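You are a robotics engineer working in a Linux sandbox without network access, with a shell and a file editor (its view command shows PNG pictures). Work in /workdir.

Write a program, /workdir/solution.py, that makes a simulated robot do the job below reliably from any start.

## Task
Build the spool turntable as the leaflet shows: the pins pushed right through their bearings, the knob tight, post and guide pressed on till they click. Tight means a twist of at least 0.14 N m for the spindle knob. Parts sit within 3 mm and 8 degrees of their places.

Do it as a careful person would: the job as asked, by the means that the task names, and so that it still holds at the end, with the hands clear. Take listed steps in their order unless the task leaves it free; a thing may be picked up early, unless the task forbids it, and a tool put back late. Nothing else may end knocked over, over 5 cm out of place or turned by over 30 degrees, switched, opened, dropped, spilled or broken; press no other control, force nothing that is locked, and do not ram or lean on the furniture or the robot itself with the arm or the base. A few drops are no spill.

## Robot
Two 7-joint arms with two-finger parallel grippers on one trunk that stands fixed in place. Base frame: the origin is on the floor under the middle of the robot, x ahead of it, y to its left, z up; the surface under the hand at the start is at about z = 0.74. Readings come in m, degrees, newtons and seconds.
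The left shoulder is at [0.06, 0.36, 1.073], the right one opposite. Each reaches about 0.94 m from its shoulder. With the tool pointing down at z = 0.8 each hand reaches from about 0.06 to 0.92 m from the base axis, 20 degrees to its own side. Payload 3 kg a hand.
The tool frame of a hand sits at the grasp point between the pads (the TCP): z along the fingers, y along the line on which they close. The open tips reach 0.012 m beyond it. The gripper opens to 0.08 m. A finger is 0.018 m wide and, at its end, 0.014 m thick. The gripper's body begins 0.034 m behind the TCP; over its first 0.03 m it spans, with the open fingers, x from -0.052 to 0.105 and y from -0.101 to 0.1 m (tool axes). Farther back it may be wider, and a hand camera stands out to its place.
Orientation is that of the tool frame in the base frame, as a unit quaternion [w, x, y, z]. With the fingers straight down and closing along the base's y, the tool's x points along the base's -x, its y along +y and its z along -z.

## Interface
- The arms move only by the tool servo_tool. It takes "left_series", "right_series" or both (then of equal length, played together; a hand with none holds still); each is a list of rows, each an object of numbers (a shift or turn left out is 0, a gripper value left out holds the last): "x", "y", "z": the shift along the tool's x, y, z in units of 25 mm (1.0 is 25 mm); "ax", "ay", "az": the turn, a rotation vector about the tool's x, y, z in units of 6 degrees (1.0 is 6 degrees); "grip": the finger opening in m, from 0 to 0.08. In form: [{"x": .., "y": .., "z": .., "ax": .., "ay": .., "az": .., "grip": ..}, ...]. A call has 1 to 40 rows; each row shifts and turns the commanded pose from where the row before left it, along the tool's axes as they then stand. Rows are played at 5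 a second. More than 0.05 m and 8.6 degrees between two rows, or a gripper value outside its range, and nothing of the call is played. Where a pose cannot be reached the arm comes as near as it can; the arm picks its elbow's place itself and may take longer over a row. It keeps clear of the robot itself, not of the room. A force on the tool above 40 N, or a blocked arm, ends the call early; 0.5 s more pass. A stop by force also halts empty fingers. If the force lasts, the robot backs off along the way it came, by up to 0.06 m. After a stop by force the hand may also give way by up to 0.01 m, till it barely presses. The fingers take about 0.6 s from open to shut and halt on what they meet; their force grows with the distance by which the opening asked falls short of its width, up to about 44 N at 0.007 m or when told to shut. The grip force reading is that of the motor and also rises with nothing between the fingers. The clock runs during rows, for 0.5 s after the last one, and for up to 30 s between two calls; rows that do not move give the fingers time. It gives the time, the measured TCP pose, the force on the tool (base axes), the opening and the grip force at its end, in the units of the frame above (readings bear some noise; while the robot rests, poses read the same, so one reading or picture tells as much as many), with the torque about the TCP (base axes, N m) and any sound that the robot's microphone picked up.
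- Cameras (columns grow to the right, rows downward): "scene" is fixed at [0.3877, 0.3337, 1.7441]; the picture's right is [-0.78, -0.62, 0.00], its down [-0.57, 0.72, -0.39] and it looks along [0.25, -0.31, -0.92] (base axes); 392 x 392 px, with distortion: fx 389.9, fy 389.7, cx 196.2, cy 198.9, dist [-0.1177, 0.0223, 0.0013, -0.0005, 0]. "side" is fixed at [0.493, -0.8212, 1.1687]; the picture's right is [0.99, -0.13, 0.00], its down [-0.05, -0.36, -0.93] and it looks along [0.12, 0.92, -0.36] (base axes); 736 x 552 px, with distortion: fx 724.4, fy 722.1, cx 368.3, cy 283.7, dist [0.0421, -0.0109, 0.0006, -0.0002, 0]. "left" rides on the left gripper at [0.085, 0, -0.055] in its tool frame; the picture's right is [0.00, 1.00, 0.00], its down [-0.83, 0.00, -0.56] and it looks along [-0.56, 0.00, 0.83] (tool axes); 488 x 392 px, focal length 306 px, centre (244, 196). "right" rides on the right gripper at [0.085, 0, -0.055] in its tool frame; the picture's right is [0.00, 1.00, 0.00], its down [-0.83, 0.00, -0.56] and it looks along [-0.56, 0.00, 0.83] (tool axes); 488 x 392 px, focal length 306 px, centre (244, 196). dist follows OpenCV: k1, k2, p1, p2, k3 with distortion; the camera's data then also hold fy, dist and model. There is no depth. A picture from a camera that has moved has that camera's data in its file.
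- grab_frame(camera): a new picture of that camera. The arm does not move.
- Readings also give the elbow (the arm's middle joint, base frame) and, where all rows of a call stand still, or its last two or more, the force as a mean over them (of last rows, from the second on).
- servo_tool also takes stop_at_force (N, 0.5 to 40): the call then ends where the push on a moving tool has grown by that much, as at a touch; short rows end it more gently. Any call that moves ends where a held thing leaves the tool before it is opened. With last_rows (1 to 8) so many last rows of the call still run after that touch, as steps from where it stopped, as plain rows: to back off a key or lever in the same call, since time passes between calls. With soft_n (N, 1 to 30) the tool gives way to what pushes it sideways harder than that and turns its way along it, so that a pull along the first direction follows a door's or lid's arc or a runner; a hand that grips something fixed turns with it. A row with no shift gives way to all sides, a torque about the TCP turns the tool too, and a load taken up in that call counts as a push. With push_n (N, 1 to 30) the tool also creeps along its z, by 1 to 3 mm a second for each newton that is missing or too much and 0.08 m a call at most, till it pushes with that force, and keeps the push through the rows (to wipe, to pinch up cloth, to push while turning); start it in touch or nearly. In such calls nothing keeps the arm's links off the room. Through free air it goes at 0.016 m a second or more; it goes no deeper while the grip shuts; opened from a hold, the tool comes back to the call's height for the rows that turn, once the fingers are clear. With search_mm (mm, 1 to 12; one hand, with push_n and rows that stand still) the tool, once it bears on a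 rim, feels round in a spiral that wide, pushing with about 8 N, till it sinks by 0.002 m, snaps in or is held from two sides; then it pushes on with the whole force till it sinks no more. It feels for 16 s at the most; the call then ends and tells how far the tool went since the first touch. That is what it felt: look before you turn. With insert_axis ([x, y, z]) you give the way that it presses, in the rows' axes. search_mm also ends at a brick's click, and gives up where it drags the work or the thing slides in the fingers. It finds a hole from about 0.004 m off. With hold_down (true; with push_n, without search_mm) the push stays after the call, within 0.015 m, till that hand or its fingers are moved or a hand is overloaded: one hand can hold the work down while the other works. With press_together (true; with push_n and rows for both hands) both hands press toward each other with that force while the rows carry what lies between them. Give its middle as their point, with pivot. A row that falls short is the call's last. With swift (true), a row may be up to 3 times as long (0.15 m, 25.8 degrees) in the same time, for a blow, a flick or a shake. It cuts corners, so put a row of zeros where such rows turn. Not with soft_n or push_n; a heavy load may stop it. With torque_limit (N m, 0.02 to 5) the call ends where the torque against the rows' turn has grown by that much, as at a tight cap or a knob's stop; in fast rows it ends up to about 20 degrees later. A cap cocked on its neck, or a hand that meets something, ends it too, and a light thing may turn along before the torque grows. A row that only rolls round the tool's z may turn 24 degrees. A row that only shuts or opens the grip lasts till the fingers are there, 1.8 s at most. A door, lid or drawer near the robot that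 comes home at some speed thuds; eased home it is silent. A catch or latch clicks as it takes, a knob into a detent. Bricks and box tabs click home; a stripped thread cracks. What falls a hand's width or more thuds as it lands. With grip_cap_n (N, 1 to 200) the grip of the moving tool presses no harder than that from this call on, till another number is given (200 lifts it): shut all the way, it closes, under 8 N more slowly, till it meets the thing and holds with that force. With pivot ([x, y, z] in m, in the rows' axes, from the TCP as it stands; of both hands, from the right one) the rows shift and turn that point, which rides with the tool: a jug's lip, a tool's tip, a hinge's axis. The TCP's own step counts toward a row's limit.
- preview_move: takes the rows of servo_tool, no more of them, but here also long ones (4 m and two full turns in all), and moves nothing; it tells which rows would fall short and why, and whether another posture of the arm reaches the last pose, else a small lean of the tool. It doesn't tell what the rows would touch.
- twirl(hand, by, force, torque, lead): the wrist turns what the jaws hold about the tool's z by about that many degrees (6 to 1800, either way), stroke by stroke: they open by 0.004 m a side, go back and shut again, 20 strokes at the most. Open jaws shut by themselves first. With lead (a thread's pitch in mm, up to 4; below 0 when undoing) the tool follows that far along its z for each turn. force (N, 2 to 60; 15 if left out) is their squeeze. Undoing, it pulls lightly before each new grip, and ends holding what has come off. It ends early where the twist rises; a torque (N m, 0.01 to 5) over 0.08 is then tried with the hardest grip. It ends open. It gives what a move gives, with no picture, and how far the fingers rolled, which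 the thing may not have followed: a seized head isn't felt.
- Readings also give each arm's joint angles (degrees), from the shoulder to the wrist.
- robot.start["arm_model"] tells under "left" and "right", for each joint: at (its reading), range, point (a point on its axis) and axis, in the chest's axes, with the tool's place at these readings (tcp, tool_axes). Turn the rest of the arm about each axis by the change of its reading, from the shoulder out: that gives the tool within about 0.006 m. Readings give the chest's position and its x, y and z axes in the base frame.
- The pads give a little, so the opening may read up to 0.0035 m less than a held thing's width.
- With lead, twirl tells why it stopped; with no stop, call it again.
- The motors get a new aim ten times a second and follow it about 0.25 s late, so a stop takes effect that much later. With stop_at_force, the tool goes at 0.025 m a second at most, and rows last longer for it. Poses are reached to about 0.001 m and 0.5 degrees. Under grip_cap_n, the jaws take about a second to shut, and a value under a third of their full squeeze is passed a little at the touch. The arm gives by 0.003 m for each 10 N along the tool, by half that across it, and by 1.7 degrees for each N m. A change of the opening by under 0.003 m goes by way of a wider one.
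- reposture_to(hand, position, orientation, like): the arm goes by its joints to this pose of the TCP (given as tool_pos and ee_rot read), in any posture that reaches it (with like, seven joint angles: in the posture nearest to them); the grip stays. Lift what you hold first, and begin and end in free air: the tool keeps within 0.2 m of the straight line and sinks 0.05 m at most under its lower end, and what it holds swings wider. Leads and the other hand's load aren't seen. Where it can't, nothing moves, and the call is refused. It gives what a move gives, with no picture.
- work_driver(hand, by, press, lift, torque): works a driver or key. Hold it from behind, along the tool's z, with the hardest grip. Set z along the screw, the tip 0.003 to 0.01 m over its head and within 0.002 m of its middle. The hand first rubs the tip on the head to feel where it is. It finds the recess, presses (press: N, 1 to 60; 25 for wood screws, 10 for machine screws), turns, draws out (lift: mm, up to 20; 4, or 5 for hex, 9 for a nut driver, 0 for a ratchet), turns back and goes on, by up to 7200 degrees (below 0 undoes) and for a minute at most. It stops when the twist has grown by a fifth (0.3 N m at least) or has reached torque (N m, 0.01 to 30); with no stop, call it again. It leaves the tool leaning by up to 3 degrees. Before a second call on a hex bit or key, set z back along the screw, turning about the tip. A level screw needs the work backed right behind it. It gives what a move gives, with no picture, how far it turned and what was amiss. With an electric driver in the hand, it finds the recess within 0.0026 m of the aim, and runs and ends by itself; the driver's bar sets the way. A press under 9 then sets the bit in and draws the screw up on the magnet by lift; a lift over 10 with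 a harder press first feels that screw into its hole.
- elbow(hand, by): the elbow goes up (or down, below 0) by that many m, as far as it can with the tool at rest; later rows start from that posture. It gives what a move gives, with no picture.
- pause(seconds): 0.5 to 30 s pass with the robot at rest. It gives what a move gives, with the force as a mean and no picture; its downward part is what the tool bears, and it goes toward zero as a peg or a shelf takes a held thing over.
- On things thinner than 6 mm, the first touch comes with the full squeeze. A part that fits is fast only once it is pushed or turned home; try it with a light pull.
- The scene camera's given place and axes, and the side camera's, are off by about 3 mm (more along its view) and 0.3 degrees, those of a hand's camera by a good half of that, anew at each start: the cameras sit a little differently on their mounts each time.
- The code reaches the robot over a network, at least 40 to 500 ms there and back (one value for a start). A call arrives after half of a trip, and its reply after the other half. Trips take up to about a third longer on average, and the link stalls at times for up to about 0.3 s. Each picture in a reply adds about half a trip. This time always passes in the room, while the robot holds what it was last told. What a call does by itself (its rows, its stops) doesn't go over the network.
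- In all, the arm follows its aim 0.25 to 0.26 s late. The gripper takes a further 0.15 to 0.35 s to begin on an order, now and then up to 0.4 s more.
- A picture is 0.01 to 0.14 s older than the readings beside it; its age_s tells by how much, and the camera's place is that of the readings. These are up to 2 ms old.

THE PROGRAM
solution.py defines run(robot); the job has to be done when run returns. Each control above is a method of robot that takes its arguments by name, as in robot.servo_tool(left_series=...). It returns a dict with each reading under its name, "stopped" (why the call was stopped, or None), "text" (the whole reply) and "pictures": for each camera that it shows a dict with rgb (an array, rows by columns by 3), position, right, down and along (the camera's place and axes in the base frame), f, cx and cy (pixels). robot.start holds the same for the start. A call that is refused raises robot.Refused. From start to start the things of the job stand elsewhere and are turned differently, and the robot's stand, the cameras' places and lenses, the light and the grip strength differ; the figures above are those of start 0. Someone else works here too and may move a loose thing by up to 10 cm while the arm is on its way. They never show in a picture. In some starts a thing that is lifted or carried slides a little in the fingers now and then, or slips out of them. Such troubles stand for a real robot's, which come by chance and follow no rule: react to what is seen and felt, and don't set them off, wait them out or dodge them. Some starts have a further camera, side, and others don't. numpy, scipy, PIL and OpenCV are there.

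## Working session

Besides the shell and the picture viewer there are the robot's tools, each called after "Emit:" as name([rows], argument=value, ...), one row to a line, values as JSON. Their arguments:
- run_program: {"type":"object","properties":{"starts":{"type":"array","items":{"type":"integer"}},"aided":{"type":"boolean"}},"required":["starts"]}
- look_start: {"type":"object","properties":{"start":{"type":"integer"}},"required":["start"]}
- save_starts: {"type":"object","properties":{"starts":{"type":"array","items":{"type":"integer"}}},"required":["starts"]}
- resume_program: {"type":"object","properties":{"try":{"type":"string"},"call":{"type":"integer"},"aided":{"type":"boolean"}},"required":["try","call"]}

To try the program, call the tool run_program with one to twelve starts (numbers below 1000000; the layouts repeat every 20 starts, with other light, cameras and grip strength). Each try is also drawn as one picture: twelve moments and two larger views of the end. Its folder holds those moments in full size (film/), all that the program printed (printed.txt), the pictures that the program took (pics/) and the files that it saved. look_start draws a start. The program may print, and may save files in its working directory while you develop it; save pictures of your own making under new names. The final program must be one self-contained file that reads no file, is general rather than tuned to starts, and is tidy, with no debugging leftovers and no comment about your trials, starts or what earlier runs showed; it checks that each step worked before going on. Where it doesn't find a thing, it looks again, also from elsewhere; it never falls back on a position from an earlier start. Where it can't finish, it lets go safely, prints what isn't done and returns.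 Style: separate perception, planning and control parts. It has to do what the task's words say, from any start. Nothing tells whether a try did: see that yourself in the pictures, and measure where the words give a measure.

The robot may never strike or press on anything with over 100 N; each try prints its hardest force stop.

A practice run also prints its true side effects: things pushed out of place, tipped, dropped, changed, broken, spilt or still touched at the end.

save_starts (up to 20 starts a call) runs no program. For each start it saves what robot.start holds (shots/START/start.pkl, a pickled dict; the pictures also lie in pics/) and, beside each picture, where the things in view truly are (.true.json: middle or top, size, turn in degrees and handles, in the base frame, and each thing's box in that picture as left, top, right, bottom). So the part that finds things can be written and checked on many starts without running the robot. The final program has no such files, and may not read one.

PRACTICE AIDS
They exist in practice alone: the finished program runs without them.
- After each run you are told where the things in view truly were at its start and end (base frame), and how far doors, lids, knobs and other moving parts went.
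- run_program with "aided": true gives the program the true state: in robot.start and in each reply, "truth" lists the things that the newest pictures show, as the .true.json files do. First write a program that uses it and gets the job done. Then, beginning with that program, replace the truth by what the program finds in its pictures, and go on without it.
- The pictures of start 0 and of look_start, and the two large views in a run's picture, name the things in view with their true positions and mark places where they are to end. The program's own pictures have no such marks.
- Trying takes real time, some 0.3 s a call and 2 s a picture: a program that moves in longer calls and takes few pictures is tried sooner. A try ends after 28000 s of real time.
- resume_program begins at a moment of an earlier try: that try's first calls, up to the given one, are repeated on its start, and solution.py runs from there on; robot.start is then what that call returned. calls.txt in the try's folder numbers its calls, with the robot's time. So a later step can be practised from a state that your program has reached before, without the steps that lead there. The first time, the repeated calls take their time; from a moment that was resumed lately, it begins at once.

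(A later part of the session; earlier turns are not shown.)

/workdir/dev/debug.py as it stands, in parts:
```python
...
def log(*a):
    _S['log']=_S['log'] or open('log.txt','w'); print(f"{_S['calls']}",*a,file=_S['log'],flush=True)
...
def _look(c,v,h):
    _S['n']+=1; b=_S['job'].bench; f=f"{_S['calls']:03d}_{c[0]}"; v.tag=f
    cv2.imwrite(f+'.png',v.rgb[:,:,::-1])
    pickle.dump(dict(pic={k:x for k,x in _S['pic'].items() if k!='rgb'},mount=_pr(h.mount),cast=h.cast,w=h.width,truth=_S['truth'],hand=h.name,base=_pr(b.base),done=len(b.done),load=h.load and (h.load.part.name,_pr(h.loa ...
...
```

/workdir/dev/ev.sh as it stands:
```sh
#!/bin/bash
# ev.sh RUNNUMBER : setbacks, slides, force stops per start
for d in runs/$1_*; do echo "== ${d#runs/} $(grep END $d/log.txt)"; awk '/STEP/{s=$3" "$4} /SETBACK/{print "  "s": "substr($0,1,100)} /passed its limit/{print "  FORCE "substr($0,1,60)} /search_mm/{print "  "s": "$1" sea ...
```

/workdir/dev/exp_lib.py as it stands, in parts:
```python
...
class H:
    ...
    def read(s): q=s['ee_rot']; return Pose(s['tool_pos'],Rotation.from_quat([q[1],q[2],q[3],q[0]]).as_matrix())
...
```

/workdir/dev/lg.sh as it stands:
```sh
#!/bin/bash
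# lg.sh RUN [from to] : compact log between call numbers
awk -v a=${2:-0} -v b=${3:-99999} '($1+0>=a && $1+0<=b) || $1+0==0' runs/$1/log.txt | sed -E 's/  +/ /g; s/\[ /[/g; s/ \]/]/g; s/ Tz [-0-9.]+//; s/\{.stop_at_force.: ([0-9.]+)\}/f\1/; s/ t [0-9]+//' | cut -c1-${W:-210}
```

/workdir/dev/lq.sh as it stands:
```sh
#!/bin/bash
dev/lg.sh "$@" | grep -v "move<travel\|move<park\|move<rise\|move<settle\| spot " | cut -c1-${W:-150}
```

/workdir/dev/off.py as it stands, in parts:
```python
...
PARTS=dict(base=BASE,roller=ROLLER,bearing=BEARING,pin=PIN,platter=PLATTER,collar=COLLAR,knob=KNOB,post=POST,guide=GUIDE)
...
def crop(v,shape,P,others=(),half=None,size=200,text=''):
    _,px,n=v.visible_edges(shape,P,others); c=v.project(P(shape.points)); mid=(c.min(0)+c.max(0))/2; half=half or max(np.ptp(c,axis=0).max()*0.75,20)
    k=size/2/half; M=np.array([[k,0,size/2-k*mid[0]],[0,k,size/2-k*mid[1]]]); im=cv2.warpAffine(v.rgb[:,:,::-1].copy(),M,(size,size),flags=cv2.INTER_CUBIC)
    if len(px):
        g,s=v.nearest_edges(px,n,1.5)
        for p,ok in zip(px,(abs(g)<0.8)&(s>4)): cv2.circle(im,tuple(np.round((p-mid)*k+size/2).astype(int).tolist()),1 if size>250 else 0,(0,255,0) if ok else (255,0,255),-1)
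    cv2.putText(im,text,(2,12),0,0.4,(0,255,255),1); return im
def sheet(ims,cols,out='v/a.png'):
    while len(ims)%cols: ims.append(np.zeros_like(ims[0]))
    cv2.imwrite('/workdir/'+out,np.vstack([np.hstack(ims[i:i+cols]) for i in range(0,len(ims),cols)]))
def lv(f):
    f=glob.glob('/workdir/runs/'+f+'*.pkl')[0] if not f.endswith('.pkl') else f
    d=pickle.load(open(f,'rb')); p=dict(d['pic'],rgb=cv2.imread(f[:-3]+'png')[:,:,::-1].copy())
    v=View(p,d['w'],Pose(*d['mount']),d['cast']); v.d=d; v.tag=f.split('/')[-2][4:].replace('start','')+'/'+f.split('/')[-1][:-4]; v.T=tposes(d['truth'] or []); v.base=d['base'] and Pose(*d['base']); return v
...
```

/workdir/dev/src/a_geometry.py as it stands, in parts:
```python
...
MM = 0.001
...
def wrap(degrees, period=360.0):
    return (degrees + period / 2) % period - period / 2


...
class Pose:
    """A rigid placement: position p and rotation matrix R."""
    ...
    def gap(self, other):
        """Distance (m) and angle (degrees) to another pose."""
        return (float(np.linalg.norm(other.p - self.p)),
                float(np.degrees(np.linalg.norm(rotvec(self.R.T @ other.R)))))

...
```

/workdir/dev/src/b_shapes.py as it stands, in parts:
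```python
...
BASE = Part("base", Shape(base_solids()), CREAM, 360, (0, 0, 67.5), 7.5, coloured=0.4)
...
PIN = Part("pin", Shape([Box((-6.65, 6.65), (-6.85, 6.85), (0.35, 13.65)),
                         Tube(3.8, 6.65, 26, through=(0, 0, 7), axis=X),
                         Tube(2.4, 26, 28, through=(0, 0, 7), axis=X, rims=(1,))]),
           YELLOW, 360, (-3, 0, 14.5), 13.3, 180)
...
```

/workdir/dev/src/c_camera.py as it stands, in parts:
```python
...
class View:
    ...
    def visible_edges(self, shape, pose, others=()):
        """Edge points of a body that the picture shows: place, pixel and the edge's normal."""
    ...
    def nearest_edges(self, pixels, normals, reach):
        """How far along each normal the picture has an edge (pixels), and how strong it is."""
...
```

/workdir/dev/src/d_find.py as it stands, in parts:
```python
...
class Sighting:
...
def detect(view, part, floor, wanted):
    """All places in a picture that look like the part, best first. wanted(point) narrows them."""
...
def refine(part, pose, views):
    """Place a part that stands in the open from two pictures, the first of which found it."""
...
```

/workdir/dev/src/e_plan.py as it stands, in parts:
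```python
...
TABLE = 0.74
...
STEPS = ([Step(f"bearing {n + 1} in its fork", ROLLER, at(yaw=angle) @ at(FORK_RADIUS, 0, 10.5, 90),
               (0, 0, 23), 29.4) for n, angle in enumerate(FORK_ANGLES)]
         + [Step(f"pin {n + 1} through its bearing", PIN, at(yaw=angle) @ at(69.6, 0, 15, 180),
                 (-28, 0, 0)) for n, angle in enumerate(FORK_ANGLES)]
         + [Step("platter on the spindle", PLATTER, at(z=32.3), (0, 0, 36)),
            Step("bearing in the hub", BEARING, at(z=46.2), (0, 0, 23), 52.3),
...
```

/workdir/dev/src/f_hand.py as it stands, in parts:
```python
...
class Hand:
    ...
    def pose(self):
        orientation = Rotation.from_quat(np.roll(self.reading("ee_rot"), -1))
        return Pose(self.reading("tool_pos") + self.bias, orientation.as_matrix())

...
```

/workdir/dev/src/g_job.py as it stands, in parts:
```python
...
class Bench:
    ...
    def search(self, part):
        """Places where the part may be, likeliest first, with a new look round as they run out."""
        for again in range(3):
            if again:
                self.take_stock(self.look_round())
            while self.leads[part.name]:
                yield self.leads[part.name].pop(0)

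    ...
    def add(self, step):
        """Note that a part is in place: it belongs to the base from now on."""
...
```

Emit:
run_program(starts=[4,5,13,15,16,17,18,19,31], aided=true)

```text
start 4: the program ran to its end; ended at 798 s after 469 calls; force stops 0; side effects: none; picture: runs/022_start4/film.png
truly, at the start (base frame, m): turntable base middle [0.536, 0.199, 0.772], turned -4.0 degrees; ball bearing middle [0.649, 0.555, 0.757], turned 0.0 degrees; axle pin middle [0.559, 0.554, 0.753], turned -180.0 degrees; ball bearing middle [0.649, 0.5, 0.757], turned 0.0 degrees; axle pin middle [0.559, 0.499, 0.753], turned -180.0 degrees; ball bearing middle [0.649, 0.445, 0.757], turned 0.0 degrees; axle pin middle [0.559, 0.444, 0.753], turned -180.0 degrees; spool platter middle [0.604, -0.035, 0.756], turned -103.0 degrees; ball bearing middle [0.612, 0.398, 0.749], turned -36.0 degrees; spool collar middle [0.77, -0.2, 0.747], turned 69.0 degrees; spindle knob middle [0.559, -0.198, 0.752], turned -83.0 degrees; guide post middle [0.651, 0.36, 0.777], turned -90.0 degrees; filament guide middle [0.579, 0.354, 0.762], turned 77.0 degrees; bearing tray middle [0.591, 0.454, 0.748], turned -90.0 degrees; platter tray middle [0.594, -0.079, 0.746], turned -103.0 degrees; turntable leaflet middle [0.895, 0.207, 0.873], turned -98.0 degrees
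truly, at the end (base frame, m): turntable base middle [0.539, 0.206, 0.772], turned 7.0 degrees; ball bearing middle [0.53, 0.251, 0.761], turned -23.0 degrees; axle pin middle [0.544, 0.155, 0.762], turned -143.0 degrees; ball bearing middle [0.54, 0.161, 0.761], turned -144.0 degrees; axle pin middle [0.45, 0.196, 0.762], turned 97.0 degrees; ball bearing middle [0.458, 0.197, 0.761], turned 96.0 degrees; axle pin middle [0.533, 0.258, 0.762], turned -23.0 degrees; spool platter middle [0.509, 0.203, 0.782], turned -158.0 degrees; ball bearing middle [0.509, 0.203, 0.79], turned 47.0 degrees; spool collar middle [0.51, 0.203, 0.784], turned 135.0 degrees; spindle knob middle [0.509, 0.203, 0.801], turned 48.0 degrees; guide post middle [0.63, 0.217, 0.78], turned -128.0 degrees; filament guide middle [0.63, 0.217, 0.815], turned 6.0 degrees; printed pulley middle [0.498, -0.53, 0.753], turned -90.0 degrees; printed cube middle [0.498, -0.62, 0.757], turned -82.0 degrees; cable clip packet middle [0.598, -0.525, 0.753], turned -86.0 degrees
The turntable is built.

start 5: the program ran to its end; ended at 833 s after 447 calls; force stops 0; side effects: none; picture: runs/022_start5/film.png
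truly, at the start (base frame, m): turntable base middle [0.609, 0.021, 0.772], turned 168.0 degrees; ball bearing middle [0.656, 0.4, 0.757], turned 0.0 degrees; axle pin middle [0.566, 0.4, 0.753], turned -180.0 degrees; ball bearing middle [0.656, 0.345, 0.757], turned 0.0 degrees; axle pin middle [0.566, 0.345, 0.753], turned -180.0 degrees; ball bearing middle [0.656, 0.29, 0.757], turned 0.0 degrees; axle pin middle [0.566, 0.29, 0.753], turned -180.0 degrees; spool platter middle [0.612, -0.221, 0.756], turned -95.0 degrees; ball bearing middle [0.61, 0.25, 0.749], turned -90.0 degrees; spool collar middle [0.679, -0.451, 0.747], turned 80.0 degrees; spindle knob middle [0.564, -0.327, 0.752], turned -89.0 degrees; guide post middle [0.658, 0.205, 0.777], turned -90.0 degrees; filament guide middle [0.428, 0.067, 0.756], turned -16.0 degrees; bearing tray middle [0.598, 0.3, 0.748], turned -90.0 degrees; platter tray middle [0.608, -0.266, 0.746], turned -95.0 degrees
truly, at the end (base frame, m): turntable base middle [0.611, 0.014, 0.772], turned -180.0 degrees; ball bearing middle [0.692, 0.015, 0.761], turned 90.0 degrees; axle pin middle [0.611, -0.037, 0.762], turned 150.0 degrees; ball bearing middle [0.615, 0.059, 0.761], turned 30.0 degrees; axle pin middle [0.7, 0.015, 0.762], turned 90.0 degrees; ball bearing middle [0.615, -0.031, 0.761], turned 150.0 degrees; axle pin middle [0.611, 0.065, 0.762], turned -150.0 degrees; spool platter middle [0.641, 0.015, 0.782], turned -63.0 degrees; ball bearing middle [0.641, 0.014, 0.79], turned -131.0 degrees; spool collar middle [0.641, 0.015, 0.784], turned 170.0 degrees; spindle knob middle [0.641, 0.014, 0.801], turned 128.0 degrees; guide post middle [0.519, 0.014, 0.78], turned -165.0 degrees; filament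 guide middle [0.519, 0.014, 0.815], turned 0.0 degrees; printed pulley middle [0.498, -0.68, 0.753], turned -90.0 degrees; green wiping cloth middle [0.556, 0.732, 0.763], its own corners [[0.516, 0.837, 0.742], [0.521, 0.75, 0.741], [0.62, 0.653, 0.741], [0.528, 0.778, 0.764]], 18% lying open; printed cube middle [0.498, -0.77, 0.757], turned -82.0 degrees
collar over the hub: the collar is no longer where it was seen.
The turntable is built.

start 13: the program ran to its end; ended at 869 s after 476 calls; force stops 0; side effects: none; picture: runs/022_start13/film.png
truly, at the start (base frame, m): turntable base middle [0.601, 0.172, 0.772], turned -161.0 degrees; ball bearing middle [0.656, 0.55, 0.757], turned 0.0 degrees; axle pin middle [0.566, 0.55, 0.753], turned -180.0 degrees; ball bearing middle [0.656, 0.495, 0.757], turned 0.0 degrees; axle pin middle [0.566, 0.495, 0.753], turned -180.0 degrees; ball bearing middle [0.656, 0.44, 0.757], turned 0.0 degrees; axle pin middle [0.566, 0.44, 0.753], turned -180.0 degrees; spool platter middle [0.63, -0.105, 0.756], turned -132.0 degrees; ball bearing middle [0.61, 0.4, 0.749], turned -90.0 degrees; spool collar middle [0.661, -0.322, 0.747], turned 81.0 degrees; spindle knob middle [0.455, -0.338, 0.746], turned -4.0 degrees; guide post middle [0.658, 0.355, 0.777], turned -90.0 degrees; filament guide middle [0.435, 0.263, 0.756], turned 1.0 degrees; platter tray middle [0.626, -0.115, 0.746], turned -82.0 degrees; bearing tray middle [0.598, 0.45, 0.748], turned -90.0 degrees
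truly, at the end (base frame, m): turntable base middle [0.588, 0.169, 0.772], turned -161.0 degrees; ball bearing middle [0.665, 0.196, 0.761], turned -71.0 degrees; axle pin middle [0.571, 0.217, 0.762], turned -131.0 degrees; ball bearing middle [0.607, 0.128, 0.761], turned -11.0 degrees; axle pin middle [0.673, 0.198, 0.762], turned -71.0 degrees; ball bearing middle [0.577, 0.212, 0.761], turned -131.0 degrees; axle pin middle [0.606, 0.121, 0.762], turned 169.0 degrees; spool platter middle [0.616, 0.179, 0.782], turned -39.0 degrees; ball bearing middle [0.616, 0.179, 0.79], turned -132.0 degrees; spool collar middle [0.616, 0.179, 0.784], turned 167.0 degrees; spindle knob middle [0.617, 0.179, 0.801], turned 152.0 degrees; guide post middle [0.501, 0.138, 0.78], turned -101.0 degrees; filament guide middle [0.501, 0.138, 0.815], turned 19.0 degrees; printed pulley middle [0.498, -0.53, 0.753], turned -90.0 degrees; printed cube middle [0.498, -0.62, 0.757], turned -82.0 degrees; cable clip packet middle [0.598, -0.525, 0.753], turned -86.0 degrees
knob tight on the spindle: the jaws did not get hold of the knob.
The turntable is built.

start 15: the program ran to its end; ended at 2202 s after 1073 calls; force stops 0; side effects: none; picture: runs/022_start15/film.png
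truly, at the start (base frame, m): turntable base middle [0.518, 0.072, 0.772], turned -94.0 degrees; ball bearing middle [0.548, 0.451, 0.757], turned -5.0 degrees; axle pin middle [0.458, 0.459, 0.753], turned 175.0 degrees; ball bearing middle [0.543, 0.396, 0.757], turned -5.0 degrees; axle pin middle [0.453, 0.405, 0.753], turned 175.0 degrees; ball bearing middle [0.538, 0.341, 0.757], turned -5.0 degrees; axle pin middle [0.448, 0.35, 0.753], turned 175.0 degrees; spool platter middle [0.52, -0.185, 0.756], turned -79.0 degrees; ball bearing middle [0.488, 0.306, 0.749], turned -95.0 degrees; spool collar middle [0.534, -0.446, 0.747], turned 66.0 degrees; spindle knob middle [0.348, -0.188, 0.746], turned 66.0 degrees; guide post middle [0.531, 0.257, 0.777], turned -95.0 degrees; filament guide middle [0.402, 0.283, 0.762], turned -37.0 degrees; bearing tray middle [0.48, 0.357, 0.748], turned -95.0 degrees; platter tray middle [0.528, -0.23, 0.746], turned -79.0 degrees; turntable leaflet middle [0.822, 0.175, 0.873], turned -92.0 degrees
truly, at the end (base frame, m): turntable base middle [0.519, 0.072, 0.772], turned -94.0 degrees; ball bearing middle [0.525, 0.153, 0.761], turned -5.0 degrees; axle pin middle [0.458, 0.459, 0.753], turned 174.0 degrees; ball bearing middle [0.563, 0.073, 0.761], turned -124.0 degrees; axle pin middle [0.453, 0.404, 0.753], turned 174.0 degrees; ball bearing middle [0.538, 0.355, 0.752], turned -85.0 degrees; axle pin middle [0.448, 0.349, 0.753], turned 174.0 degrees; spool platter middle [0.52, -0.185, 0.756], turned -79.0 degrees; ball bearing middle [0.487, 0.305, 0.749], turned -95.0 degrees; spool collar middle [0.534, -0.446, 0.747], turned 66.0 degrees; spindle knob middle [0.348, -0.188, 0.746], turned 66.0 degrees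; guide post middle [0.531, 0.256, 0.777], turned -96.0 degrees; filament guide middle [0.402, 0.282, 0.762], turned -37.0 degrees; shipping label middle [0.636, -0.66, 0.815], turned -90.0 degrees; label feeder middle [0.669, -0.66, 0.777], turned -90.0 degrees; printed house middle [0.498, -0.72, 0.76], turned -96.0 degrees
truly, parts that move: white carton left top flap turns from 90 (shut) to 0 (open) degrees: 0 at the start, 0 to 0 on the way, 0 at the end
bearing 1 in its fork: stopped in row 7 (left hand): the held thing left the tool; the commanded pose is now the measured one.
bearing 3 in its fork: the jaws did not get hold of the upright bearing.
bearing 3 in its fork: no upright bearing is to be seen.
bearing 3 in its fork: no upright bearing is to be seen.
bearing 3 in its fork: no upright bearing is to be seen.
bearing 3 in its fork: no upright bearing is to be seen.
bearing 3 in its fork: no upright bearing is to be seen.
bearing 3 in its fork: no upright bearing is to be seen.
bearing 3 in its fork: no upright bearing is to be seen.
dev stop

start 16: the program ran to its end; ended at 1272 s after 638 calls; force stops 0; side effects: none; picture: runs/022_start16/film.png
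truly, at the start (base frame, m): turntable base middle [0.531, 0.009, 0.772], turned 83.0 degrees; ball bearing middle [0.656, 0.4, 0.757], turned 0.0 degrees; axle pin middle [0.566, 0.4, 0.753], turned -180.0 degrees; ball bearing middle [0.656, 0.345, 0.757], turned 0.0 degrees; axle pin middle [0.566, 0.345, 0.753], turned -180.0 degrees; ball bearing middle [0.656, 0.29, 0.757], turned 0.0 degrees; axle pin middle [0.566, 0.29, 0.753], turned -180.0 degrees; spool platter middle [0.618, -0.231, 0.756], turned -18.0 degrees; ball bearing middle [0.61, 0.25, 0.749], turned -90.0 degrees; spool collar middle [0.449, -0.221, 0.747], turned -30.0 degrees; spindle knob middle [0.486, -0.474, 0.746], turned -21.0 degrees; guide post middle [0.658, 0.205, 0.777], turned -90.0 degrees; filament guide middle [0.538, 0.233, 0.762], turned -166.0 degrees; bearing tray middle [0.598, 0.3, 0.748], turned -90.0 degrees; platter tray middle [0.598, -0.28, 0.746], turned -90.0 degrees
truly, at the end (base frame, m): turntable base middle [0.535, 0.009, 0.772], turned 84.0 degrees; ball bearing middle [0.49, 0.009, 0.761], turned 54.0 degrees; axle pin middle [0.484, 0.014, 0.762], turned 54.0 degrees; ball bearing middle [0.579, 0.0, 0.761], turned -66.0 degrees; axle pin middle [0.526, -0.08, 0.762], turned -6.0 degrees; ball bearing middle [0.527, -0.073, 0.761], turned -6.0 degrees; axle pin middle [0.586, 0.003, 0.762], turned -66.0 degrees; spool platter middle [0.532, -0.021, 0.782], turned -33.0 degrees; ball bearing middle [0.532, -0.021, 0.79], turned -126.0 degrees; spool collar middle [0.532, -0.021, 0.784], turned -20.0 degrees; spindle knob middle [0.532, -0.021, 0.801], turned 159.0 degrees; guide post middle [0.544, 0.1, 0.78], turned -111.0 degrees; filament guide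 middle [0.544, 0.1, 0.815], turned -96.0 degrees; printed pulley middle [0.498, -0.68, 0.753], turned -90.0 degrees; printed cube middle [0.498, -0.77, 0.757], turned -82.0 degrees; cable clip packet middle [0.598, -0.675, 0.753], turned -86.0 degrees
pin 1 through its bearing: the pin did not go through.
The turntable is built.

start 17: the program ran to its end; ended at 1046 s after 499 calls; force stops 0; side effects: none; picture: runs/022_start17/film.png
truly, at the start (base frame, m): turntable base middle [0.594, 0.083, 0.772], turned -88.0 degrees; ball bearing middle [0.609, 0.46, 0.757], turned 1.0 degrees; axle pin middle [0.519, 0.458, 0.753], turned -179.0 degrees; ball bearing middle [0.61, 0.405, 0.757], turned 1.0 degrees; axle pin middle [0.52, 0.403, 0.753], turned -179.0 degrees; ball bearing middle [0.612, 0.35, 0.757], turned 1.0 degrees; axle pin middle [0.522, 0.348, 0.753], turned -179.0 degrees; spool platter middle [0.53, -0.171, 0.756], turned -94.0 degrees; ball bearing middle [0.566, 0.309, 0.749], turned -89.0 degrees; spool collar middle [0.445, -0.432, 0.747], turned 25.0 degrees; spindle knob middle [0.653, -0.398, 0.746], turned 59.0 degrees; guide post middle [0.615, 0.265, 0.777], turned -89.0 degrees; filament guide middle [0.42, 0.147, 0.756], turned 162.0 degrees; bearing tray middle [0.553, 0.359, 0.748], turned -89.0 degrees; turntable leaflet middle [0.871, 0.067, 0.873], turned -98.0 degrees; platter tray middle [0.527, -0.216, 0.746], turned -94.0 degrees
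truly, at the end (base frame, m): turntable base middle [0.602, 0.088, 0.772], turned -76.0 degrees; ball bearing middle [0.557, 0.08, 0.761], turned -46.0 degrees; axle pin middle [0.581, 0.174, 0.762], turned -166.0 degrees; ball bearing middle [0.645, 0.102, 0.761], turned -106.0 degrees; axle pin middle [0.652, 0.1, 0.762], turned 74.0 degrees; ball bearing middle [0.582, 0.167, 0.761], turned 14.0 degrees; axle pin middle [0.552, 0.075, 0.762], turned 134.0 degrees; spool platter middle [0.595, 0.116, 0.782], turned -73.0 degrees; ball bearing middle [0.595, 0.116, 0.79], turned -17.0 degrees; spool collar middle [0.595, 0.116, 0.784], turned 117.0 degrees; spindle knob middle [0.595, 0.117, 0.801], turned -34.0 degrees; guide post middle [0.624, -0.002, 0.78], turned -121.0 degrees; filament guide middle [0.624, -0.002, 0.815], turned -76.0 degrees; printed pulley middle [0.448, -0.63, 0.753], turned -90.0 degrees; printed cube middle [0.448, -0.72, 0.757], turned -82.0 degrees; cable clip packet middle [0.548, -0.625, 0.753], turned -86.0 degrees
bearing 2 in its fork: the hand met something on the way down.
bearing 2 in its fork: the hand met something on the way down.
The turntable is built.

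start 18: the program ran to its end; ended at 825 s after 444 calls; force stops 0; side effects: none; picture: runs/022_start18/film.png
truly, at the start (base frame, m): turntable base middle [0.602, -0.01, 0.772], turned 90.0 degrees; ball bearing middle [0.589, 0.393, 0.757], turned -2.0 degrees; axle pin middle [0.499, 0.396, 0.753], turned 178.0 degrees; ball bearing middle [0.587, 0.338, 0.757], turned -2.0 degrees; axle pin middle [0.497, 0.341, 0.753], turned 178.0 degrees; ball bearing middle [0.586, 0.283, 0.757], turned -2.0 degrees; axle pin middle [0.496, 0.286, 0.753], turned 178.0 degrees; spool platter middle [0.521, -0.218, 0.756], turned -90.0 degrees; ball bearing middle [0.54, 0.224, 0.749], turned 149.0 degrees; spool collar middle [0.661, -0.5, 0.747], turned -112.0 degrees; spindle knob middle [0.403, -0.297, 0.746], turned -168.0 degrees; guide post middle [0.584, 0.198, 0.777], turned -92.0 degrees; filament guide middle [0.449, 0.173, 0.762], turned -111.0 degrees; bearing tray middle [0.527, 0.295, 0.748], turned -92.0 degrees; platter tray middle [0.548, -0.28, 0.746], turned -90.0 degrees; turntable leaflet middle [0.86, 0.093, 0.873], turned -74.0 degrees
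truly, at the end (base frame, m): turntable base middle [0.605, -0.007, 0.772], turned 91.0 degrees; ball bearing middle [0.56, -0.012, 0.761], turned -119.0 degrees; axle pin middle [0.553, -0.008, 0.762], turned -119.0 degrees; ball bearing middle [0.65, -0.011, 0.761], turned -59.0 degrees; axle pin middle [0.656, -0.007, 0.762], turned 121.0 degrees; ball bearing middle [0.606, -0.089, 0.761], turned 1.0 degrees; axle pin middle [0.606, -0.097, 0.762], turned 1.0 degrees; spool platter middle [0.605, -0.037, 0.782], turned -148.0 degrees; ball bearing middle [0.605, -0.037, 0.79], turned 101.0 degrees; spool collar middle [0.605, -0.037, 0.784], turned -126.0 degrees; spindle knob middle [0.605, -0.037, 0.801], turned 44.0 degrees; guide post middle [0.603, 0.085, 0.78], turned -137.0 degrees; filament guide middle [0.603, 0.085, 0.815], turned -89.0 degrees; printed pulley middle [0.448, -0.68, 0.753], turned -90.0 degrees; cable clip packet middle [0.548, -0.675, 0.753], turned -86.0 degrees; printed cube middle [0.448, -0.77, 0.757], turned -82.0 degrees
The turntable is built.

start 19: the program ran to its end; ended at 1016 s after 511 calls; force stops 0; side effects: none; picture: runs/022_start19/film.png
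truly, at the start (base frame, m): turntable base middle [0.571, 0.11, 0.772], turned -76.0 degrees; ball bearing middle [0.56, 0.5, 0.757], turned 1.0 degrees; axle pin middle [0.47, 0.499, 0.753], turned -179.0 degrees; ball bearing middle [0.56, 0.445, 0.757], turned 1.0 degrees; axle pin middle [0.47, 0.444, 0.753], turned -179.0 degrees; ball bearing middle [0.561, 0.39, 0.757], turned 1.0 degrees; axle pin middle [0.471, 0.389, 0.753], turned -179.0 degrees; spool platter middle [0.521, -0.127, 0.756], turned -167.0 degrees; ball bearing middle [0.515, 0.35, 0.749], turned -89.0 degrees; spool collar middle [0.72, -0.271, 0.747], turned -177.0 degrees; spindle knob middle [0.457, -0.388, 0.746], turned -59.0 degrees; guide post middle [0.564, 0.305, 0.777], turned -89.0 degrees; filament guide middle [0.418, 0.308, 0.762], turned -116.0 degrees; bearing tray middle [0.502, 0.4, 0.748], turned -89.0 degrees; platter tray middle [0.498, -0.18, 0.746], turned -90.0 degrees
truly, at the end (base frame, m): turntable base middle [0.565, 0.117, 0.772], turned -67.0 degrees; ball bearing middle [0.533, 0.193, 0.761], turned 23.0 degrees; axle pin middle [0.518, 0.097, 0.762], turned 143.0 degrees; ball bearing middle [0.523, 0.103, 0.761], turned -37.0 degrees; axle pin middle [0.53, 0.199, 0.762], turned -157.0 degrees; ball bearing middle [0.605, 0.138, 0.761], turned -97.0 degrees; axle pin middle [0.613, 0.137, 0.762], turned 83.0 degrees; spool platter middle [0.553, 0.145, 0.782], turned 112.0 degrees; ball bearing middle [0.553, 0.145, 0.79], turned -22.0 degrees; spool collar middle [0.553, 0.145, 0.784], turned -108.0 degrees; spindle knob middle [0.553, 0.145, 0.801], turned -159.0 degrees; guide post middle [0.601, 0.032, 0.78], turned -126.0 degrees; filament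 guide middle [0.601, 0.032, 0.815], turned -67.0 degrees; printed pulley middle [0.398, -0.58, 0.753], turned -90.0 degrees; printed cube middle [0.398, -0.67, 0.757], turned -82.0 degrees; cable clip packet middle [0.498, -0.575, 0.753], turned -86.0 degrees
pin 1 through its bearing: the pin did not go through.
pin 1 through its bearing: the pin did not go through.
The turntable is built.

start 31: the program ran to its end; ended at 1299 s after 581 calls; force stops 0; side effects: none; picture: runs/022_start31/film.png
truly, at the start (base frame, m): turntable base middle [0.487, 0.156, 0.772], turned -139.0 degrees; ball bearing middle [0.607, 0.55, 0.757], turned 0.0 degrees; axle pin middle [0.517, 0.55, 0.753], turned -180.0 degrees; ball bearing middle [0.607, 0.495, 0.757], turned 0.0 degrees; axle pin middle [0.517, 0.495, 0.753], turned -180.0 degrees; ball bearing middle [0.607, 0.44, 0.757], turned 0.0 degrees; axle pin middle [0.517, 0.44, 0.753], turned -180.0 degrees; spool platter middle [0.548, -0.085, 0.756], turned -90.0 degrees; ball bearing middle [0.56, 0.4, 0.749], turned -90.0 degrees; spool collar middle [0.504, -0.341, 0.747], turned 71.0 degrees; spindle knob middle [0.463, -0.21, 0.752], turned 115.0 degrees; guide post middle [0.608, 0.355, 0.777], turned -90.0 degrees; filament guide middle [0.462, 0.354, 0.762], turned 134.0 degrees; platter tray middle [0.548, -0.13, 0.746], turned -90.0 degrees; bearing tray middle [0.548, 0.45, 0.748], turned -90.0 degrees; turntable leaflet middle [0.858, 0.175, 0.873], turned -109.0 degrees
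truly, at the end (base frame, m): turntable base middle [0.483, 0.161, 0.772], turned -138.0 degrees; ball bearing middle [0.456, 0.197, 0.761], turned -108.0 degrees; axle pin middle [0.448, 0.199, 0.762], turned 72.0 degrees; ball bearing middle [0.516, 0.13, 0.761], turned -168.0 degrees; axle pin middle [0.549, 0.221, 0.762], turned -48.0 degrees; ball bearing middle [0.544, 0.216, 0.761], turned -48.0 degrees; axle pin middle [0.518, 0.123, 0.762], turned -168.0 degrees; spool platter middle [0.505, 0.181, 0.782], turned -15.0 degrees; ball bearing middle [0.505, 0.181, 0.79], turned -124.0 degrees; spool collar middle [0.505, 0.181, 0.784], turned 44.0 degrees; spindle knob middle [0.505, 0.181, 0.801], turned -50.0 degrees; guide post middle [0.415, 0.099, 0.78], turned -139.0 degrees; filament guide middle [0.415, 0.099, 0.815], turned 42.0 degrees; printed pulley middle [0.448, -0.53, 0.753], turned -90.0 degrees; printed cube middle [0.448, -0.62, 0.757], turned -82.0 degrees; cable clip packet middle [0.548, -0.525, 0.753], turned -86.0 degrees
truly, parts that move: white carton left top flap turns from 90 (shut) to 0 (open) degrees: 0 at the start, 0 to 0 on the way, 0 at the end
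pin 2 through its bearing: the pin did not go through.
guide clicked onto the post: no guide is to be seen.
The turntable is built.
```

```bash
cd /workdir; dev/ev.sh 022; grep "grasp<take" runs/022_start5/log.txt | grep -o "w [0-9.]* [0-9]*" | tr '\n' ';'
```

```text
== 022_start13 476 END done 12
  bearing 1: 51 search
  bearing in: 266 search
  knob tight: 331 SETBACK the jaws did not get hold of the knob
  knob tight: 359 search
  post clicked: 439 search
== 022_start15 1073 END done 2
  bearing 1: 39 SETBACK stopped in row 7 (left hand): the held thing left the tool; the commanded pose is now the
  bearing 1: 63 slid  d [-0.  -0.2 -3.9] [ 0.  0. -0.] 0.84
  bearing 1: 67 slid  d [-0.   0.2  3.8] [0. 0. 0.] 0.77
  bearing 1: 73 search
  bearing 3: 165 resurvey
  bearing 3: 179 SETBACK the jaws did not get hold of the upright bearing
  bearing 3: 226 resurvey
  bearing 3: 290 resurvey
  bearing 3: 315 SETBACK no upright bearing is to be seen
  bearing 3: 334 resurvey
  bearing 3: 392 resurvey
  bearing 3: 423 SETBACK no upright bearing is to be seen
  bearing 3: 442 resurvey
  bearing 3: 502 resurvey
  bearing 3: 529 SETBACK no upright bearing is to be seen
  bearing 3: 548 resurvey
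  bearing 3: 610 resurvey
  bearing 3: 641 SETBACK no upright bearing is to be seen
  bearing 3: 660 resurvey
  bearing 3: 720 resurvey
  bearing 3: 738 SETBACK no upright bearing is to be seen
  bearing 3: 758 resurvey
  bearing 3: 820 resurvey
  bearing 3: 851 SETBACK no upright bearing is to be seen
  bearing 3: 870 resurvey
  bearing 3: 934 resurvey
  bearing 3: 960 SETBACK no upright bearing is to be seen
  bearing 3: 980 resurvey
  bearing 3: 1042 resurvey
  bearing 3: 1073 SETBACK no upright bearing is to be seen
== 022_start16 638 END done 12
  bearing 1: 49 search
  bearing 2: 81 search
  bearing 3: 137 resurvey
  bearing 3: 185 resurvey
  pin 1: 271 SETBACK the pin did not go through
  bearing in: 411 slid  d [-0.  -0.   2.8] [ 0.   0.9 -0. ] 0.89
  post clicked: 557 search
  guide clicked: 625 slid  d [-0.  -0.   3.6] [-0.  -0.8 -0. ] 0.92
== 022_start17 499 END done 12
  bearing 1: 49 search
  bearing 2: 73 SETBACK the hand met something on the way down
  bearing 2: 79 slid  d [-0.   0.  -3.5] [-0.  0.  0.] 0.82
  bearing 2: 82 SETBACK the hand met something on the way down
  bearing 2: 85 slid  d [0.  0.1 5.8] [ 0. -0.  0.] 0.94
  pin 3: 240 slid  d [-0.  -0.   2.4] [ 0.   2.7 -0. ] 0.83
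  bearing in: 313 search
  knob tight: 367 slid  d [-0.   0.   2.4] [ 0.   0.5 -0. ] 0.6
== 022_start18 444 END done 12
  bearing 1: 42 slid  d [0.  0.1 2.2] [ 0. -0. -0.] 0.84
== 022_start19 511 END done 12
  pin 1: 145 SETBACK the pin did not go through
  pin 1: 167 SETBACK the pin did not go through
  bearing in: 337 search
== 022_start31 581 END done 12
  bearing 1: 47 search
  pin 2: 185 SETBACK the pin did not go through
  bearing in: 289 search
  guide clicked: 510 SETBACK no guide is to be seen
== 022_start4 469 END done 12
  knob tight: 342 search
== 022_start5 447 END done 12
  bearing 1: 42 slid  d [0.  0.  3.3] [-0. -0.  0.] 0.88
  bearing 2: 70 slid  d [-0.  -0.   3.6] [ 0.  0. -0.] 0.77
  bearing 2: 73 slid  d [ 0.   0.  -1.5] [ 0. -0.  0.] 0.98
  bearing 3: 106 search
  bearing in: 262 search
  collar over: 278 SETBACK the collar is no longer where it was seen
  knob tight: 322 slid  d [-0.   0.1  4.7] [ 0.   0.9 -0. ] 0.51
w 6.8 17;w 6.8 16;w 7.0 11;w 7.0 10;w 7.1 13;w 7.1 13;w 13.7 8;w 13.5 30;w 13.8 9;w 13.3 30;w 13.6 8;w 13.2 29;w 35.9 9;w 35.6 30;w 21.7 8;w 21.2 28;w 50.5 7;w 49.4 28;w 28.4 9;w 28.3 29;w 14.7 8;w 14.2 27;w 8.0 9;w 8.0 9;
```

```bash
cd /workdir; cat > /tmp/a.py <<'E'
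import re,glob,numpy as np
for f in sorted(glob.glob('runs/0[12][129]_*/log.txt')):
    if f[5:8] not in('019','021','022'): continue
    for l in open(f):
        if 'STEP' in l: s=' '.join(l.split()[2:4])
        if 'settle err' in l: e=np.array(re.search(r'\[(.*)\]',l)[1].split(),float)
        if 'search_mm' in l and (m:=re.search(r'touch: \[(.*?)\]',l)):
            d=np.array(m[1].split(','),float)*1000; y=np.radians(float(re.search(r'\|(-?\d+)',l)[1])); R=np.array([[np.cos(y),np.sin(y)],[-np.sin(y),np.cos(y)]])
            print(s[:9],f[5:8],f[14:-8],l.split()[2],(R@d[:2]).round(1),round(d[2]),'err',(R@e[:2]).round(1),'yaw',round(np.degrees(y)))
E
python3 /tmp/a.py | sort; dev/lq.sh 022_start19 132 168 | grep -v "regroup\|bear_down<slide 1 "
```

```text
bearing 1 019 11 l [ 1.6 -0.6] -11 err [0.1 0.2] yaw 11
bearing 1 019 2 l [5.5 2.6] 0 err [ 0.2 -1. ] yaw 57
bearing 1 019 9 l [5.5 0.2] 0 err [0.1 0.3] yaw 60
bearing 1 022 13 l [0.4 1.5] -10 err [ 0.5 -1.2] yaw -11
bearing 1 022 15 l [-2.6  0.6] -10 err [-0.2 -0.5] yaw 56
bearing 1 022 16 l [0.4 0.5] -10 err [ 0.1 -0.2] yaw -127
bearing 1 022 17 l [-3. -0.] -11 err [-0.1  0.5] yaw 62
bearing 1 022 31 l [-0.4  1.5] -11 err [ 0.3 -0.2] yaw 11
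bearing 2 019 11 l [-4.9  2.5] 0 err [-0.5  1.3] yaw -51
bearing 2 019 12 l [-0.2 -1.8] -8 err [-0.4  0.4] yaw -87
bearing 2 022 16 l [0.6 4. ] -9 err [-0.8 -0.4] yaw -7
bearing 3 019 11 l [-0.3  1.1] 0 err [ 0.1 -1.4] yaw -110
bearing 3 019 14 l [-0.9  2. ] -9 err [-0.8 -0.4] yaw 30
bearing 3 019 8 l [0.4 1.4] -10 err [-0.  -0.8] yaw -58
bearing 3 019 9 l [0.4 0.6] -10 err [ 0.4 -0.7] yaw -60
bearing 3 021 1 l [-3.9 -1.4] 0 err [-0.4  0. ] yaw -60
bearing 3 022 5 l [-1.  -0.1] -10 err [0.3 0.5] yaw 17
bearing i 019 0 l [-0.6  0.3] -13 err [0.8 0.4] yaw -33
bearing i 019 14 l [0.4 3.9] 0 err [ 0.1 -0.6] yaw -29
bearing i 019 6 l [-0.4 -1.4] 0 err [ 0.1 -0.6] yaw -26
bearing i 019 9 l [-0.6 -0.2] -13 err [0.2 0.1] yaw -30
bearing i 021 1 l [-0.3  1.9] 0 err [-0.3 -0.1] yaw -28
bearing i 022 13 l [-0.7  0. ] -13 err [ 0.2 -0. ] yaw -26
bearing i 022 17 l [-0.1  0.4] -13 err [0.3 0.4] yaw -28
bearing i 022 19 l [-1.7 -0.8] -14 err [0.2 0. ] yaw -30
bearing i 022 31 l [0.3 0.7] 0 err [-0.1 -0. ] yaw -19
bearing i 022 5 l [-0.4  0.4] -13 err [0.1 0.6] yaw -38
knob tigh 022 13 r [ 1.7 -3.5] 0 err [ 0.2 -0.5] yaw -139
knob tigh 022 4 r [-0.1 -1.5] -2 err [-0.2 -0.2] yaw -161
platter o 019 6 r [-0.5  0.1] -31 err [0.6 0.2] yaw 4
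post clic 019 12 l [-0.4  0.1] -1 err [0.4 0.8] yaw -35
post clic 022 13 l [ 0.1 -0.2] -11 err [-0.1 -0.3] yaw -11
post clic 022 16 l [0.1 0.1] -1 err [0.4 1.5] yaw -21
134 settle err [-0.5 -0.7 -0.2]
135 . l move<slide_in 1 [656.2 113.8 769.3]|-16 F [-0.3 0.1 0.3] w 13.4 24 
136 . l move<slide_in 1 [653.1 114.5 769.2]|-16 F [0. 0.9 -0.1] w 13.4 24 
137 > l probe<slide_in 6 f3.0 [647.4 116.9 769.]|-16 F [-0.4 -0.1 -1.] w 13.4 24 
138 > l probe<slide_in 4 f3.0 STOP [647.6 116.8 768.5]|-16 F [0.1 0. -0.4] w 13.4 25 
139 > l probe<slide_in 3 f3.0 STOP [647.5 116.8 768.5]|-16 F [0.3 0.8 0.1] w 13.4 25 
140 > l bear_down<slide 13 {'push_n': 3} [632.7 121. 768.5]|-16 F [3.6 -0.3 2.6] w 13.4 24 
142 > l probe<slide_in 2 f3.0 [629.8 121.5 768.5]|-16 F [1.7 -0.2 -0.2] w 13.4 24 
143 held pin [2.4 0.1 14.7] d [0.3 0. -0.] [0. -0. -0.] 0.46
143 follow [560.8 141.6 739.8]|-76 d [-2.2 0.9 -0.] -0.6 0.35
144 > l bear_down<slide 16 {'push_n': 3} [648.6 116.5 767.9]|-16 F [0.6 -0.4 0.5] w 13.4 24 
145 . l move<slide_in 5 [657.9 114.2 767.3]|-16 F [0.6 -0.6 0.7] w 13.4 25 
145 SETBACK the pin did not go through
151 held pin [2.3 0. 14.7] d [-0.1 -0. -0.] [-0. -0. -0.] 0.81
151 follow [559.8 141.7 739.8]|-76 d [0.5 -0.1 -0.] -0.0 0.79
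153 > l probe<bring 5 f3.0 [656.8 115.9 767.8]|-16 F [-0.2 -0.5 -0.4] w 13.4 24 
154 held pin [2.1 0.1 14.7] d [-0.2 0. -0.] [0. 0. 0.] 0.68
154 follow [559.9 141.6 739.8]|-76 d [0.1 -0. -0.] -0.0 0.76
156 settle err [-0.2 -0.4 -0.4]
157 . l move<slide_in 1 [653.5 114.2 770.4]|-16 F [1.3 0.3 -0.1] w 13.4 24 
158 . l move<slide_in 1 [649.6 115.3 770.1]|-16 F [-0.6 0.6 0.8] w 13.4 24 
159 > l probe<slide_in 5 f3.0 [644.7 117.9 770.2]|-16 F [0.6 -0.1 -2.] w 13.4 25 
160 > l probe<slide_in 4 f3.0 STOP [644.5 118. 768.3]|-16 F [0.1 0.3 0.7] w 13.4 24 
161 > l probe<slide_in 2 f3.0 STOP [644.8 117.7 768.]|-16 F [-0.1 -0.9 -0.4] w 13.4 25 
162 > l bear_down<slide 13 {'push_n': 3} [629.3 122. 768.6]|-16 F [0.7 0.2 2.6] w 13.4 25 
164 > l probe<slide_in 2 f3.0 [627.7 122.4 768.5]|-16 F [2.9 0.6 2.3] w 13.4 24 
165 held pin [2.2 0. 14.7] d [0.1 -0. -0.] [-0. -0. -0.] 0.36
165 follow [559.6 141.8 739.8]|-76 d [-0.3 0.1 -0.] -0.1 0.33
166 > l bear_down<slide 15 {'push_n': 3} [643.7 117.8 766.1]|-15 F [0.1 0.2 0.7] w 13.4 24 
167 . l move<slide_in 6 [653.5 114.5 766.6]|-15 F [-0.1 0.4 -0.1] w 13.4 25 
167 SETBACK the pin did not go through
```

```bash
cd /workdir; W=170 dev/lg.sh 022_start16 26 215 | grep "spot\|refine\|leads up\|STEP" | grep -v "\[\]$"; echo; W=170 dev/lg.sh 022_start31 440 570 | grep "spot guide\|refine\|leads guide\|STEP"
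```

```text
26 spot base 026_locate_base ['[527. -19.9 739.7]|83 0.57']
26 STEP bearing 1 in its fork
28 spot upright bearing 028_look ['[657.4 399.8 743.2]|-1 0.61']
30 refine upright bearing [655.7 401.6 745.8]|2 0.52
54 STEP bearing 2 in its fork
58 spot upright bearing 058_look ['[658.5 289.5 742.8]|-1 0.52']
60 refine upright bearing [656.1 291.3 745.8]|-2 0.45
87 STEP bearing 3 in its fork
137 leads upright bearing [693. -716.] [659. 291.] [695. 233.] [520. 69.] [659. 233.] [659. 396.]
140 spot upright bearing 140_look ['[612.6 -752.5 743.]|-86 0.41', '[587.2 -750.1 742.8]|-105 0.38', '[598. -811.8 742.9]|84 0.27']
144 refine upright bearing [614.2 -753.1 741.]|-45 0.11
149 spot upright bearing 149_look ['[658.4 347.6 742.5]|1 0.47']
153 refine upright bearing [656.8 348.3 742.]|-1 0.0
155 spot upright bearing 155_look ['[550.4 262.2 743.]|103 0.52', '[592. 236. 742.8]|57 0.34', '[545.6 250.3 742.5]|170 0.28', '[536.1 232.2 742.9]|104 0.26']
159 refine upright bearing [552.3 265.6 737.5]|-137 0.0
161 spot upright bearing 161_look ['[610.1 251.8 743.2]|161 0.50', '[657.8 348. 743.1]|177 0.45', '[533.8 242.4 744.1]|102 0.41']
165 refine upright bearing [611.2 252.8 741.8]|-32 0.06
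185 leads upright bearing [658. 209.] [656. 403.] [713. 215.] [401. -568.] [680. 209.] [656. 348.]
187 spot upright bearing 187_look ['[535.4 241.1 743.8]|103 0.56', '[610.2 251.4 743.2]|147 0.48', '[658. 348. 742.9]|177 0.46']
191 refine upright bearing [611.5 252.7 742.]|-65 0.08
195 spot upright bearing 195_look ['[656.7 346.2 743.3]|0 0.59']
199 refine upright bearing [657.1 346.4 743.9]|2 0.25
205 spot upright bearing 205_look ['[658.1 346.8 742.4]|1 0.47']
209 refine upright bearing [657.9 347.2 742.1]|0 0.2
211 spot upright bearing 211_look ['[658.2 342.9 742.6]|-1 0.53']
213 refine upright bearing [655.9 344.8 745.8]|-1 0.52

442 STEP guide clicked onto the post
444 spot guide 444_look ['[473. 342.6 743.4]|136 0.31']
446 refine guide [466.9 347.9 751.7]|135 0.0
484 leads guide [463. 354.]
486 spot guide 486_look ['[453.7 358.4 743.4]|103 0.29']
488 refine guide [458.3 355.4 736.7]|174 0.12
506 leads guide [462. 352.]
508 spot guide 508_look ['[471.9 343.9 743.5]|38 0.30', '[455.3 357.9 741.8]|136 0.29']
510 refine guide [460.8 353.5 733.5]|165 0.11
550 leads guide [461. 350.] [454. 363.]
552 spot guide 552_look ['[454.3 358.1 743.1]|146 0.27', '[472. 343.4 743.3]|37 0.27']
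554 refine guide [460.3 353.4 733.6]|168 0.14
556 spot guide 556_look ['[462.1 351.7 744.8]|135 0.71', '[472.8 341.7 743.6]|37 0.27']
558 refine guide [460.8 352.8 746.4]|134 0.48
```

```bash
cd /workdir; cat >> dev/off.py <<'E'
class _B(Bench):
    def __init__(s): s.work,s.done=BASE,[]
WORK=[]; _b=_B()
for _st in STEPS: WORK.append(_b.work); _b.add(_st)
E
cat > /tmp/a.py <<'E'
exec(open('dev/off.py').read())
ims=[]
v=lv('022_start19/165'); v.held=[(PIN.shape,v.tool@Pose(*v.d['load'][1]))]; S=WORK[3].shape
im=v.rgb[:,:,::-1].copy(); _,px,n=v.visible_edges(S,v.base); g,s=v.nearest_edges(px,n,1.5)
for p,ok in zip(px,(abs(g)<0.8)&(s>4)): cv2.circle(im,tuple(np.round(p).astype(int).tolist()),0,(0,255,0) if ok else (255,0,255),-1)
ims.append(cv2.resize(im[92:,94:394],(390,390)))
for f,k in [('022_start31/444','guide'),('022_start16/197','roller'),('022_start16/199','roller')]:
    v=lv(f); P=min(v.T[k],key=lambda P:P.gap(v.tool)[0]); ims.append(crop(v,PARTS[k].shape,P,size=390,half=45,text=v.tag))
sheet(ims,4)
E
python3 /tmp/a.py
```

```text
(no output)
```

View /workdir/v/a.png

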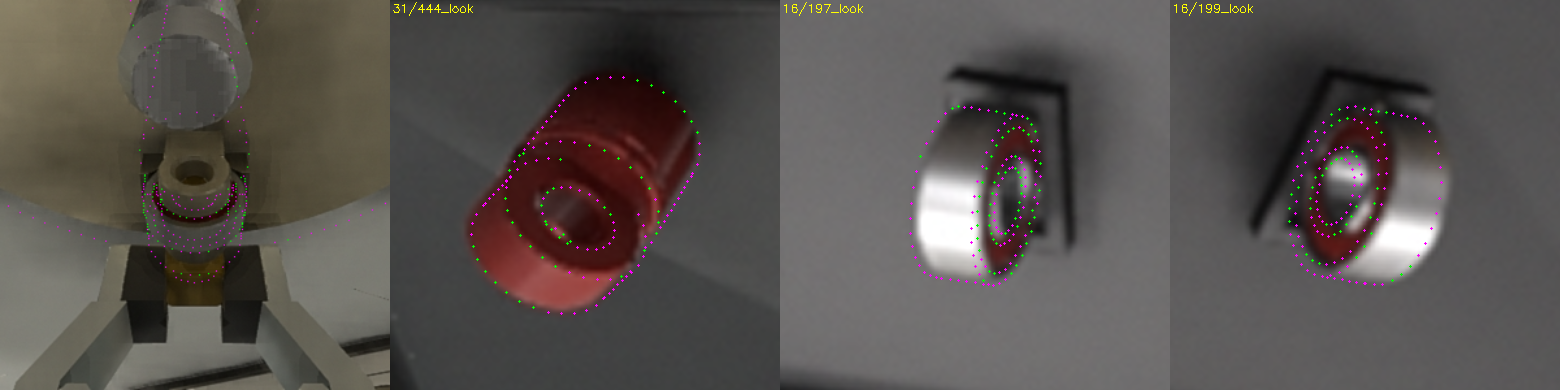

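```bash
cd /workdir; cat > dev/t_pair.py <<'E'
exec(open('dev/off.py').read())
import re
kinds=sys.argv[1:]; R={}
for lf in sorted(glob.glob('runs/019_*/log.txt')+glob.glob('runs/02[12]_*/log.txt')):
    d=lf[5:-8]; looks=sorted(int(f.split('/')[-1].split('_')[0]) for f in glob.glob(f'runs/{d}/*_look.pkl'))
    for l in open(lf):
        m=re.match(r'(\d+) +refine ([a-z ]+) \[',l)
        if not m or KEY[m[2]] not in kinds or (d=='022_start15' and int(m[1])>150): continue
        i=looks.index(int(m[1])); vs=[lv(f'{d}/{n:03d}_') for n in looks[i-1:i+1]]; k=KEY[m[2]]; part=PARTS[k]
        aim=np.array(re.search(r'\[(.*?)\]',l)[1].split(),float)*MM
        if k not in vs[1].T or k not in vs[0].T: continue
        T=min(vs[1].T[k],key=lambda P:np.linalg.norm(P.p-aim))
        if np.linalg.norm((T.p-aim)[:2])>.02 or min(P.gap(T)[0] for P in vs[0].T[k])>.002: continue
        t=time.time()
        F=[s for s in detect(vs[0],part,TABLE+3*MM,lambda p:np.linalg.norm((p-T.p)[:2])<.04) if s.score>.25]
        s=refine(part,F[0].pose,vs) if F else Sighting(Pose(),0)
        e=(s.pose.p-T.p)/MM; ok=s.score>.33 and np.linalg.norm(e)<3.5
        R.setdefault(k,[]).append([ok,*e,s.score,wrap(s.pose.yaw-T.yaw,part.period or 1e-3),time.time()-t])
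        if not ok: print('  bad',vs[1].tag,k,len(F),F and round(F[0].score,2),e.round(1),round(s.score,2))
for k,r in R.items():
    r=np.array(r); g=r[r[:,0]>0]; print(k,len(g),'/',len(r),'mean',g[:,1:4].mean(0),'sd',g[:,1:4].std(0),'score',np.percentile(g[:,4],(0,10,50)),'yaw sd',g[:,5].std().round(1),'t',r[:,6].mean().round(1))
E
export OMP_NUM_THREADS=1; python3 dev/t_pair.py roller guide > /tmp/o0 & python3 dev/t_pair.py pin knob post bearing collar platter > /tmp/o1; wait; cat /tmp/o0 /tmp/o1
```

```text
  bad 6/058_look roller 1 0.38 [ 2.3  2.3 -9.7] 0.23
  bad 9/470_look guide 1 0.67 [-0.  -0.8  0.2] 0.28
  bad 16/153_look roller 0 [] [-657. -344. -746.] 0
  bad 16/567_look guide 1 0.33 [-4.2  4.4 -7.5] 0.12
  bad 16/609_look guide 1 0.32 [-4.3  4.7 -8.1] 0.13
  bad 31/446_look guide 1 0.31 [ 4.9 -5.1  5.7] 0.0
  bad 31/488_look guide 1 0.29 [-3.7  2.4 -9.3] 0.12
  bad 31/510_look guide 2 0.3 [ 3.9 -3.7  4.6] 0.0
  bad 31/554_look guide 2 0.27 [ -1.7   0.4 -12.4] 0.14
roller 69 / 71 mean [-0.04 -0.02  0.1 ] sd [0.89 0.88 0.35] score [0.34 0.45 0.52] yaw sd 1.0 t 0.3
guide 19 / 26 mean [-0.09  0.08  0.39] sd [0.68 0.86 0.24] score [0.42 0.47 0.63] yaw sd 0.7 t 0.4
pin 61 / 61 mean [-0.19 -0.03  0.21] sd [0.78 0.86 0.27] score [0.4  0.46 0.53] yaw sd 0.4 t 0.7
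platter 20 / 20 mean [-0.12  0.12  0.03] sd [0.55 0.61 0.32] score [0.57 0.59 0.62] yaw sd 4.6 t 0.7
bearing 19 / 19 mean [-0.14  0.04  0.44] sd [0.79 0.69 0.37] score [0.39 0.81 0.84] yaw sd 0.0 t 0.2
collar 22 / 22 mean [-0.15  0.2   0.32] sd [0.39 0.47 0.27] score [0.59 0.61 0.65] yaw sd 0.0 t 0.3
knob 20 / 20 mean [-0.24  0.12  0.47] sd [0.57 0.47 0.23] score [0.4  0.46 0.53] yaw sd 0.2 t 0.4
post 18 / 18 mean [-0.13  0.02  0.02] sd [0.87 0.71 0.22] score [0.49 0.56 0.63] yaw sd 0.0 t 0.3
```

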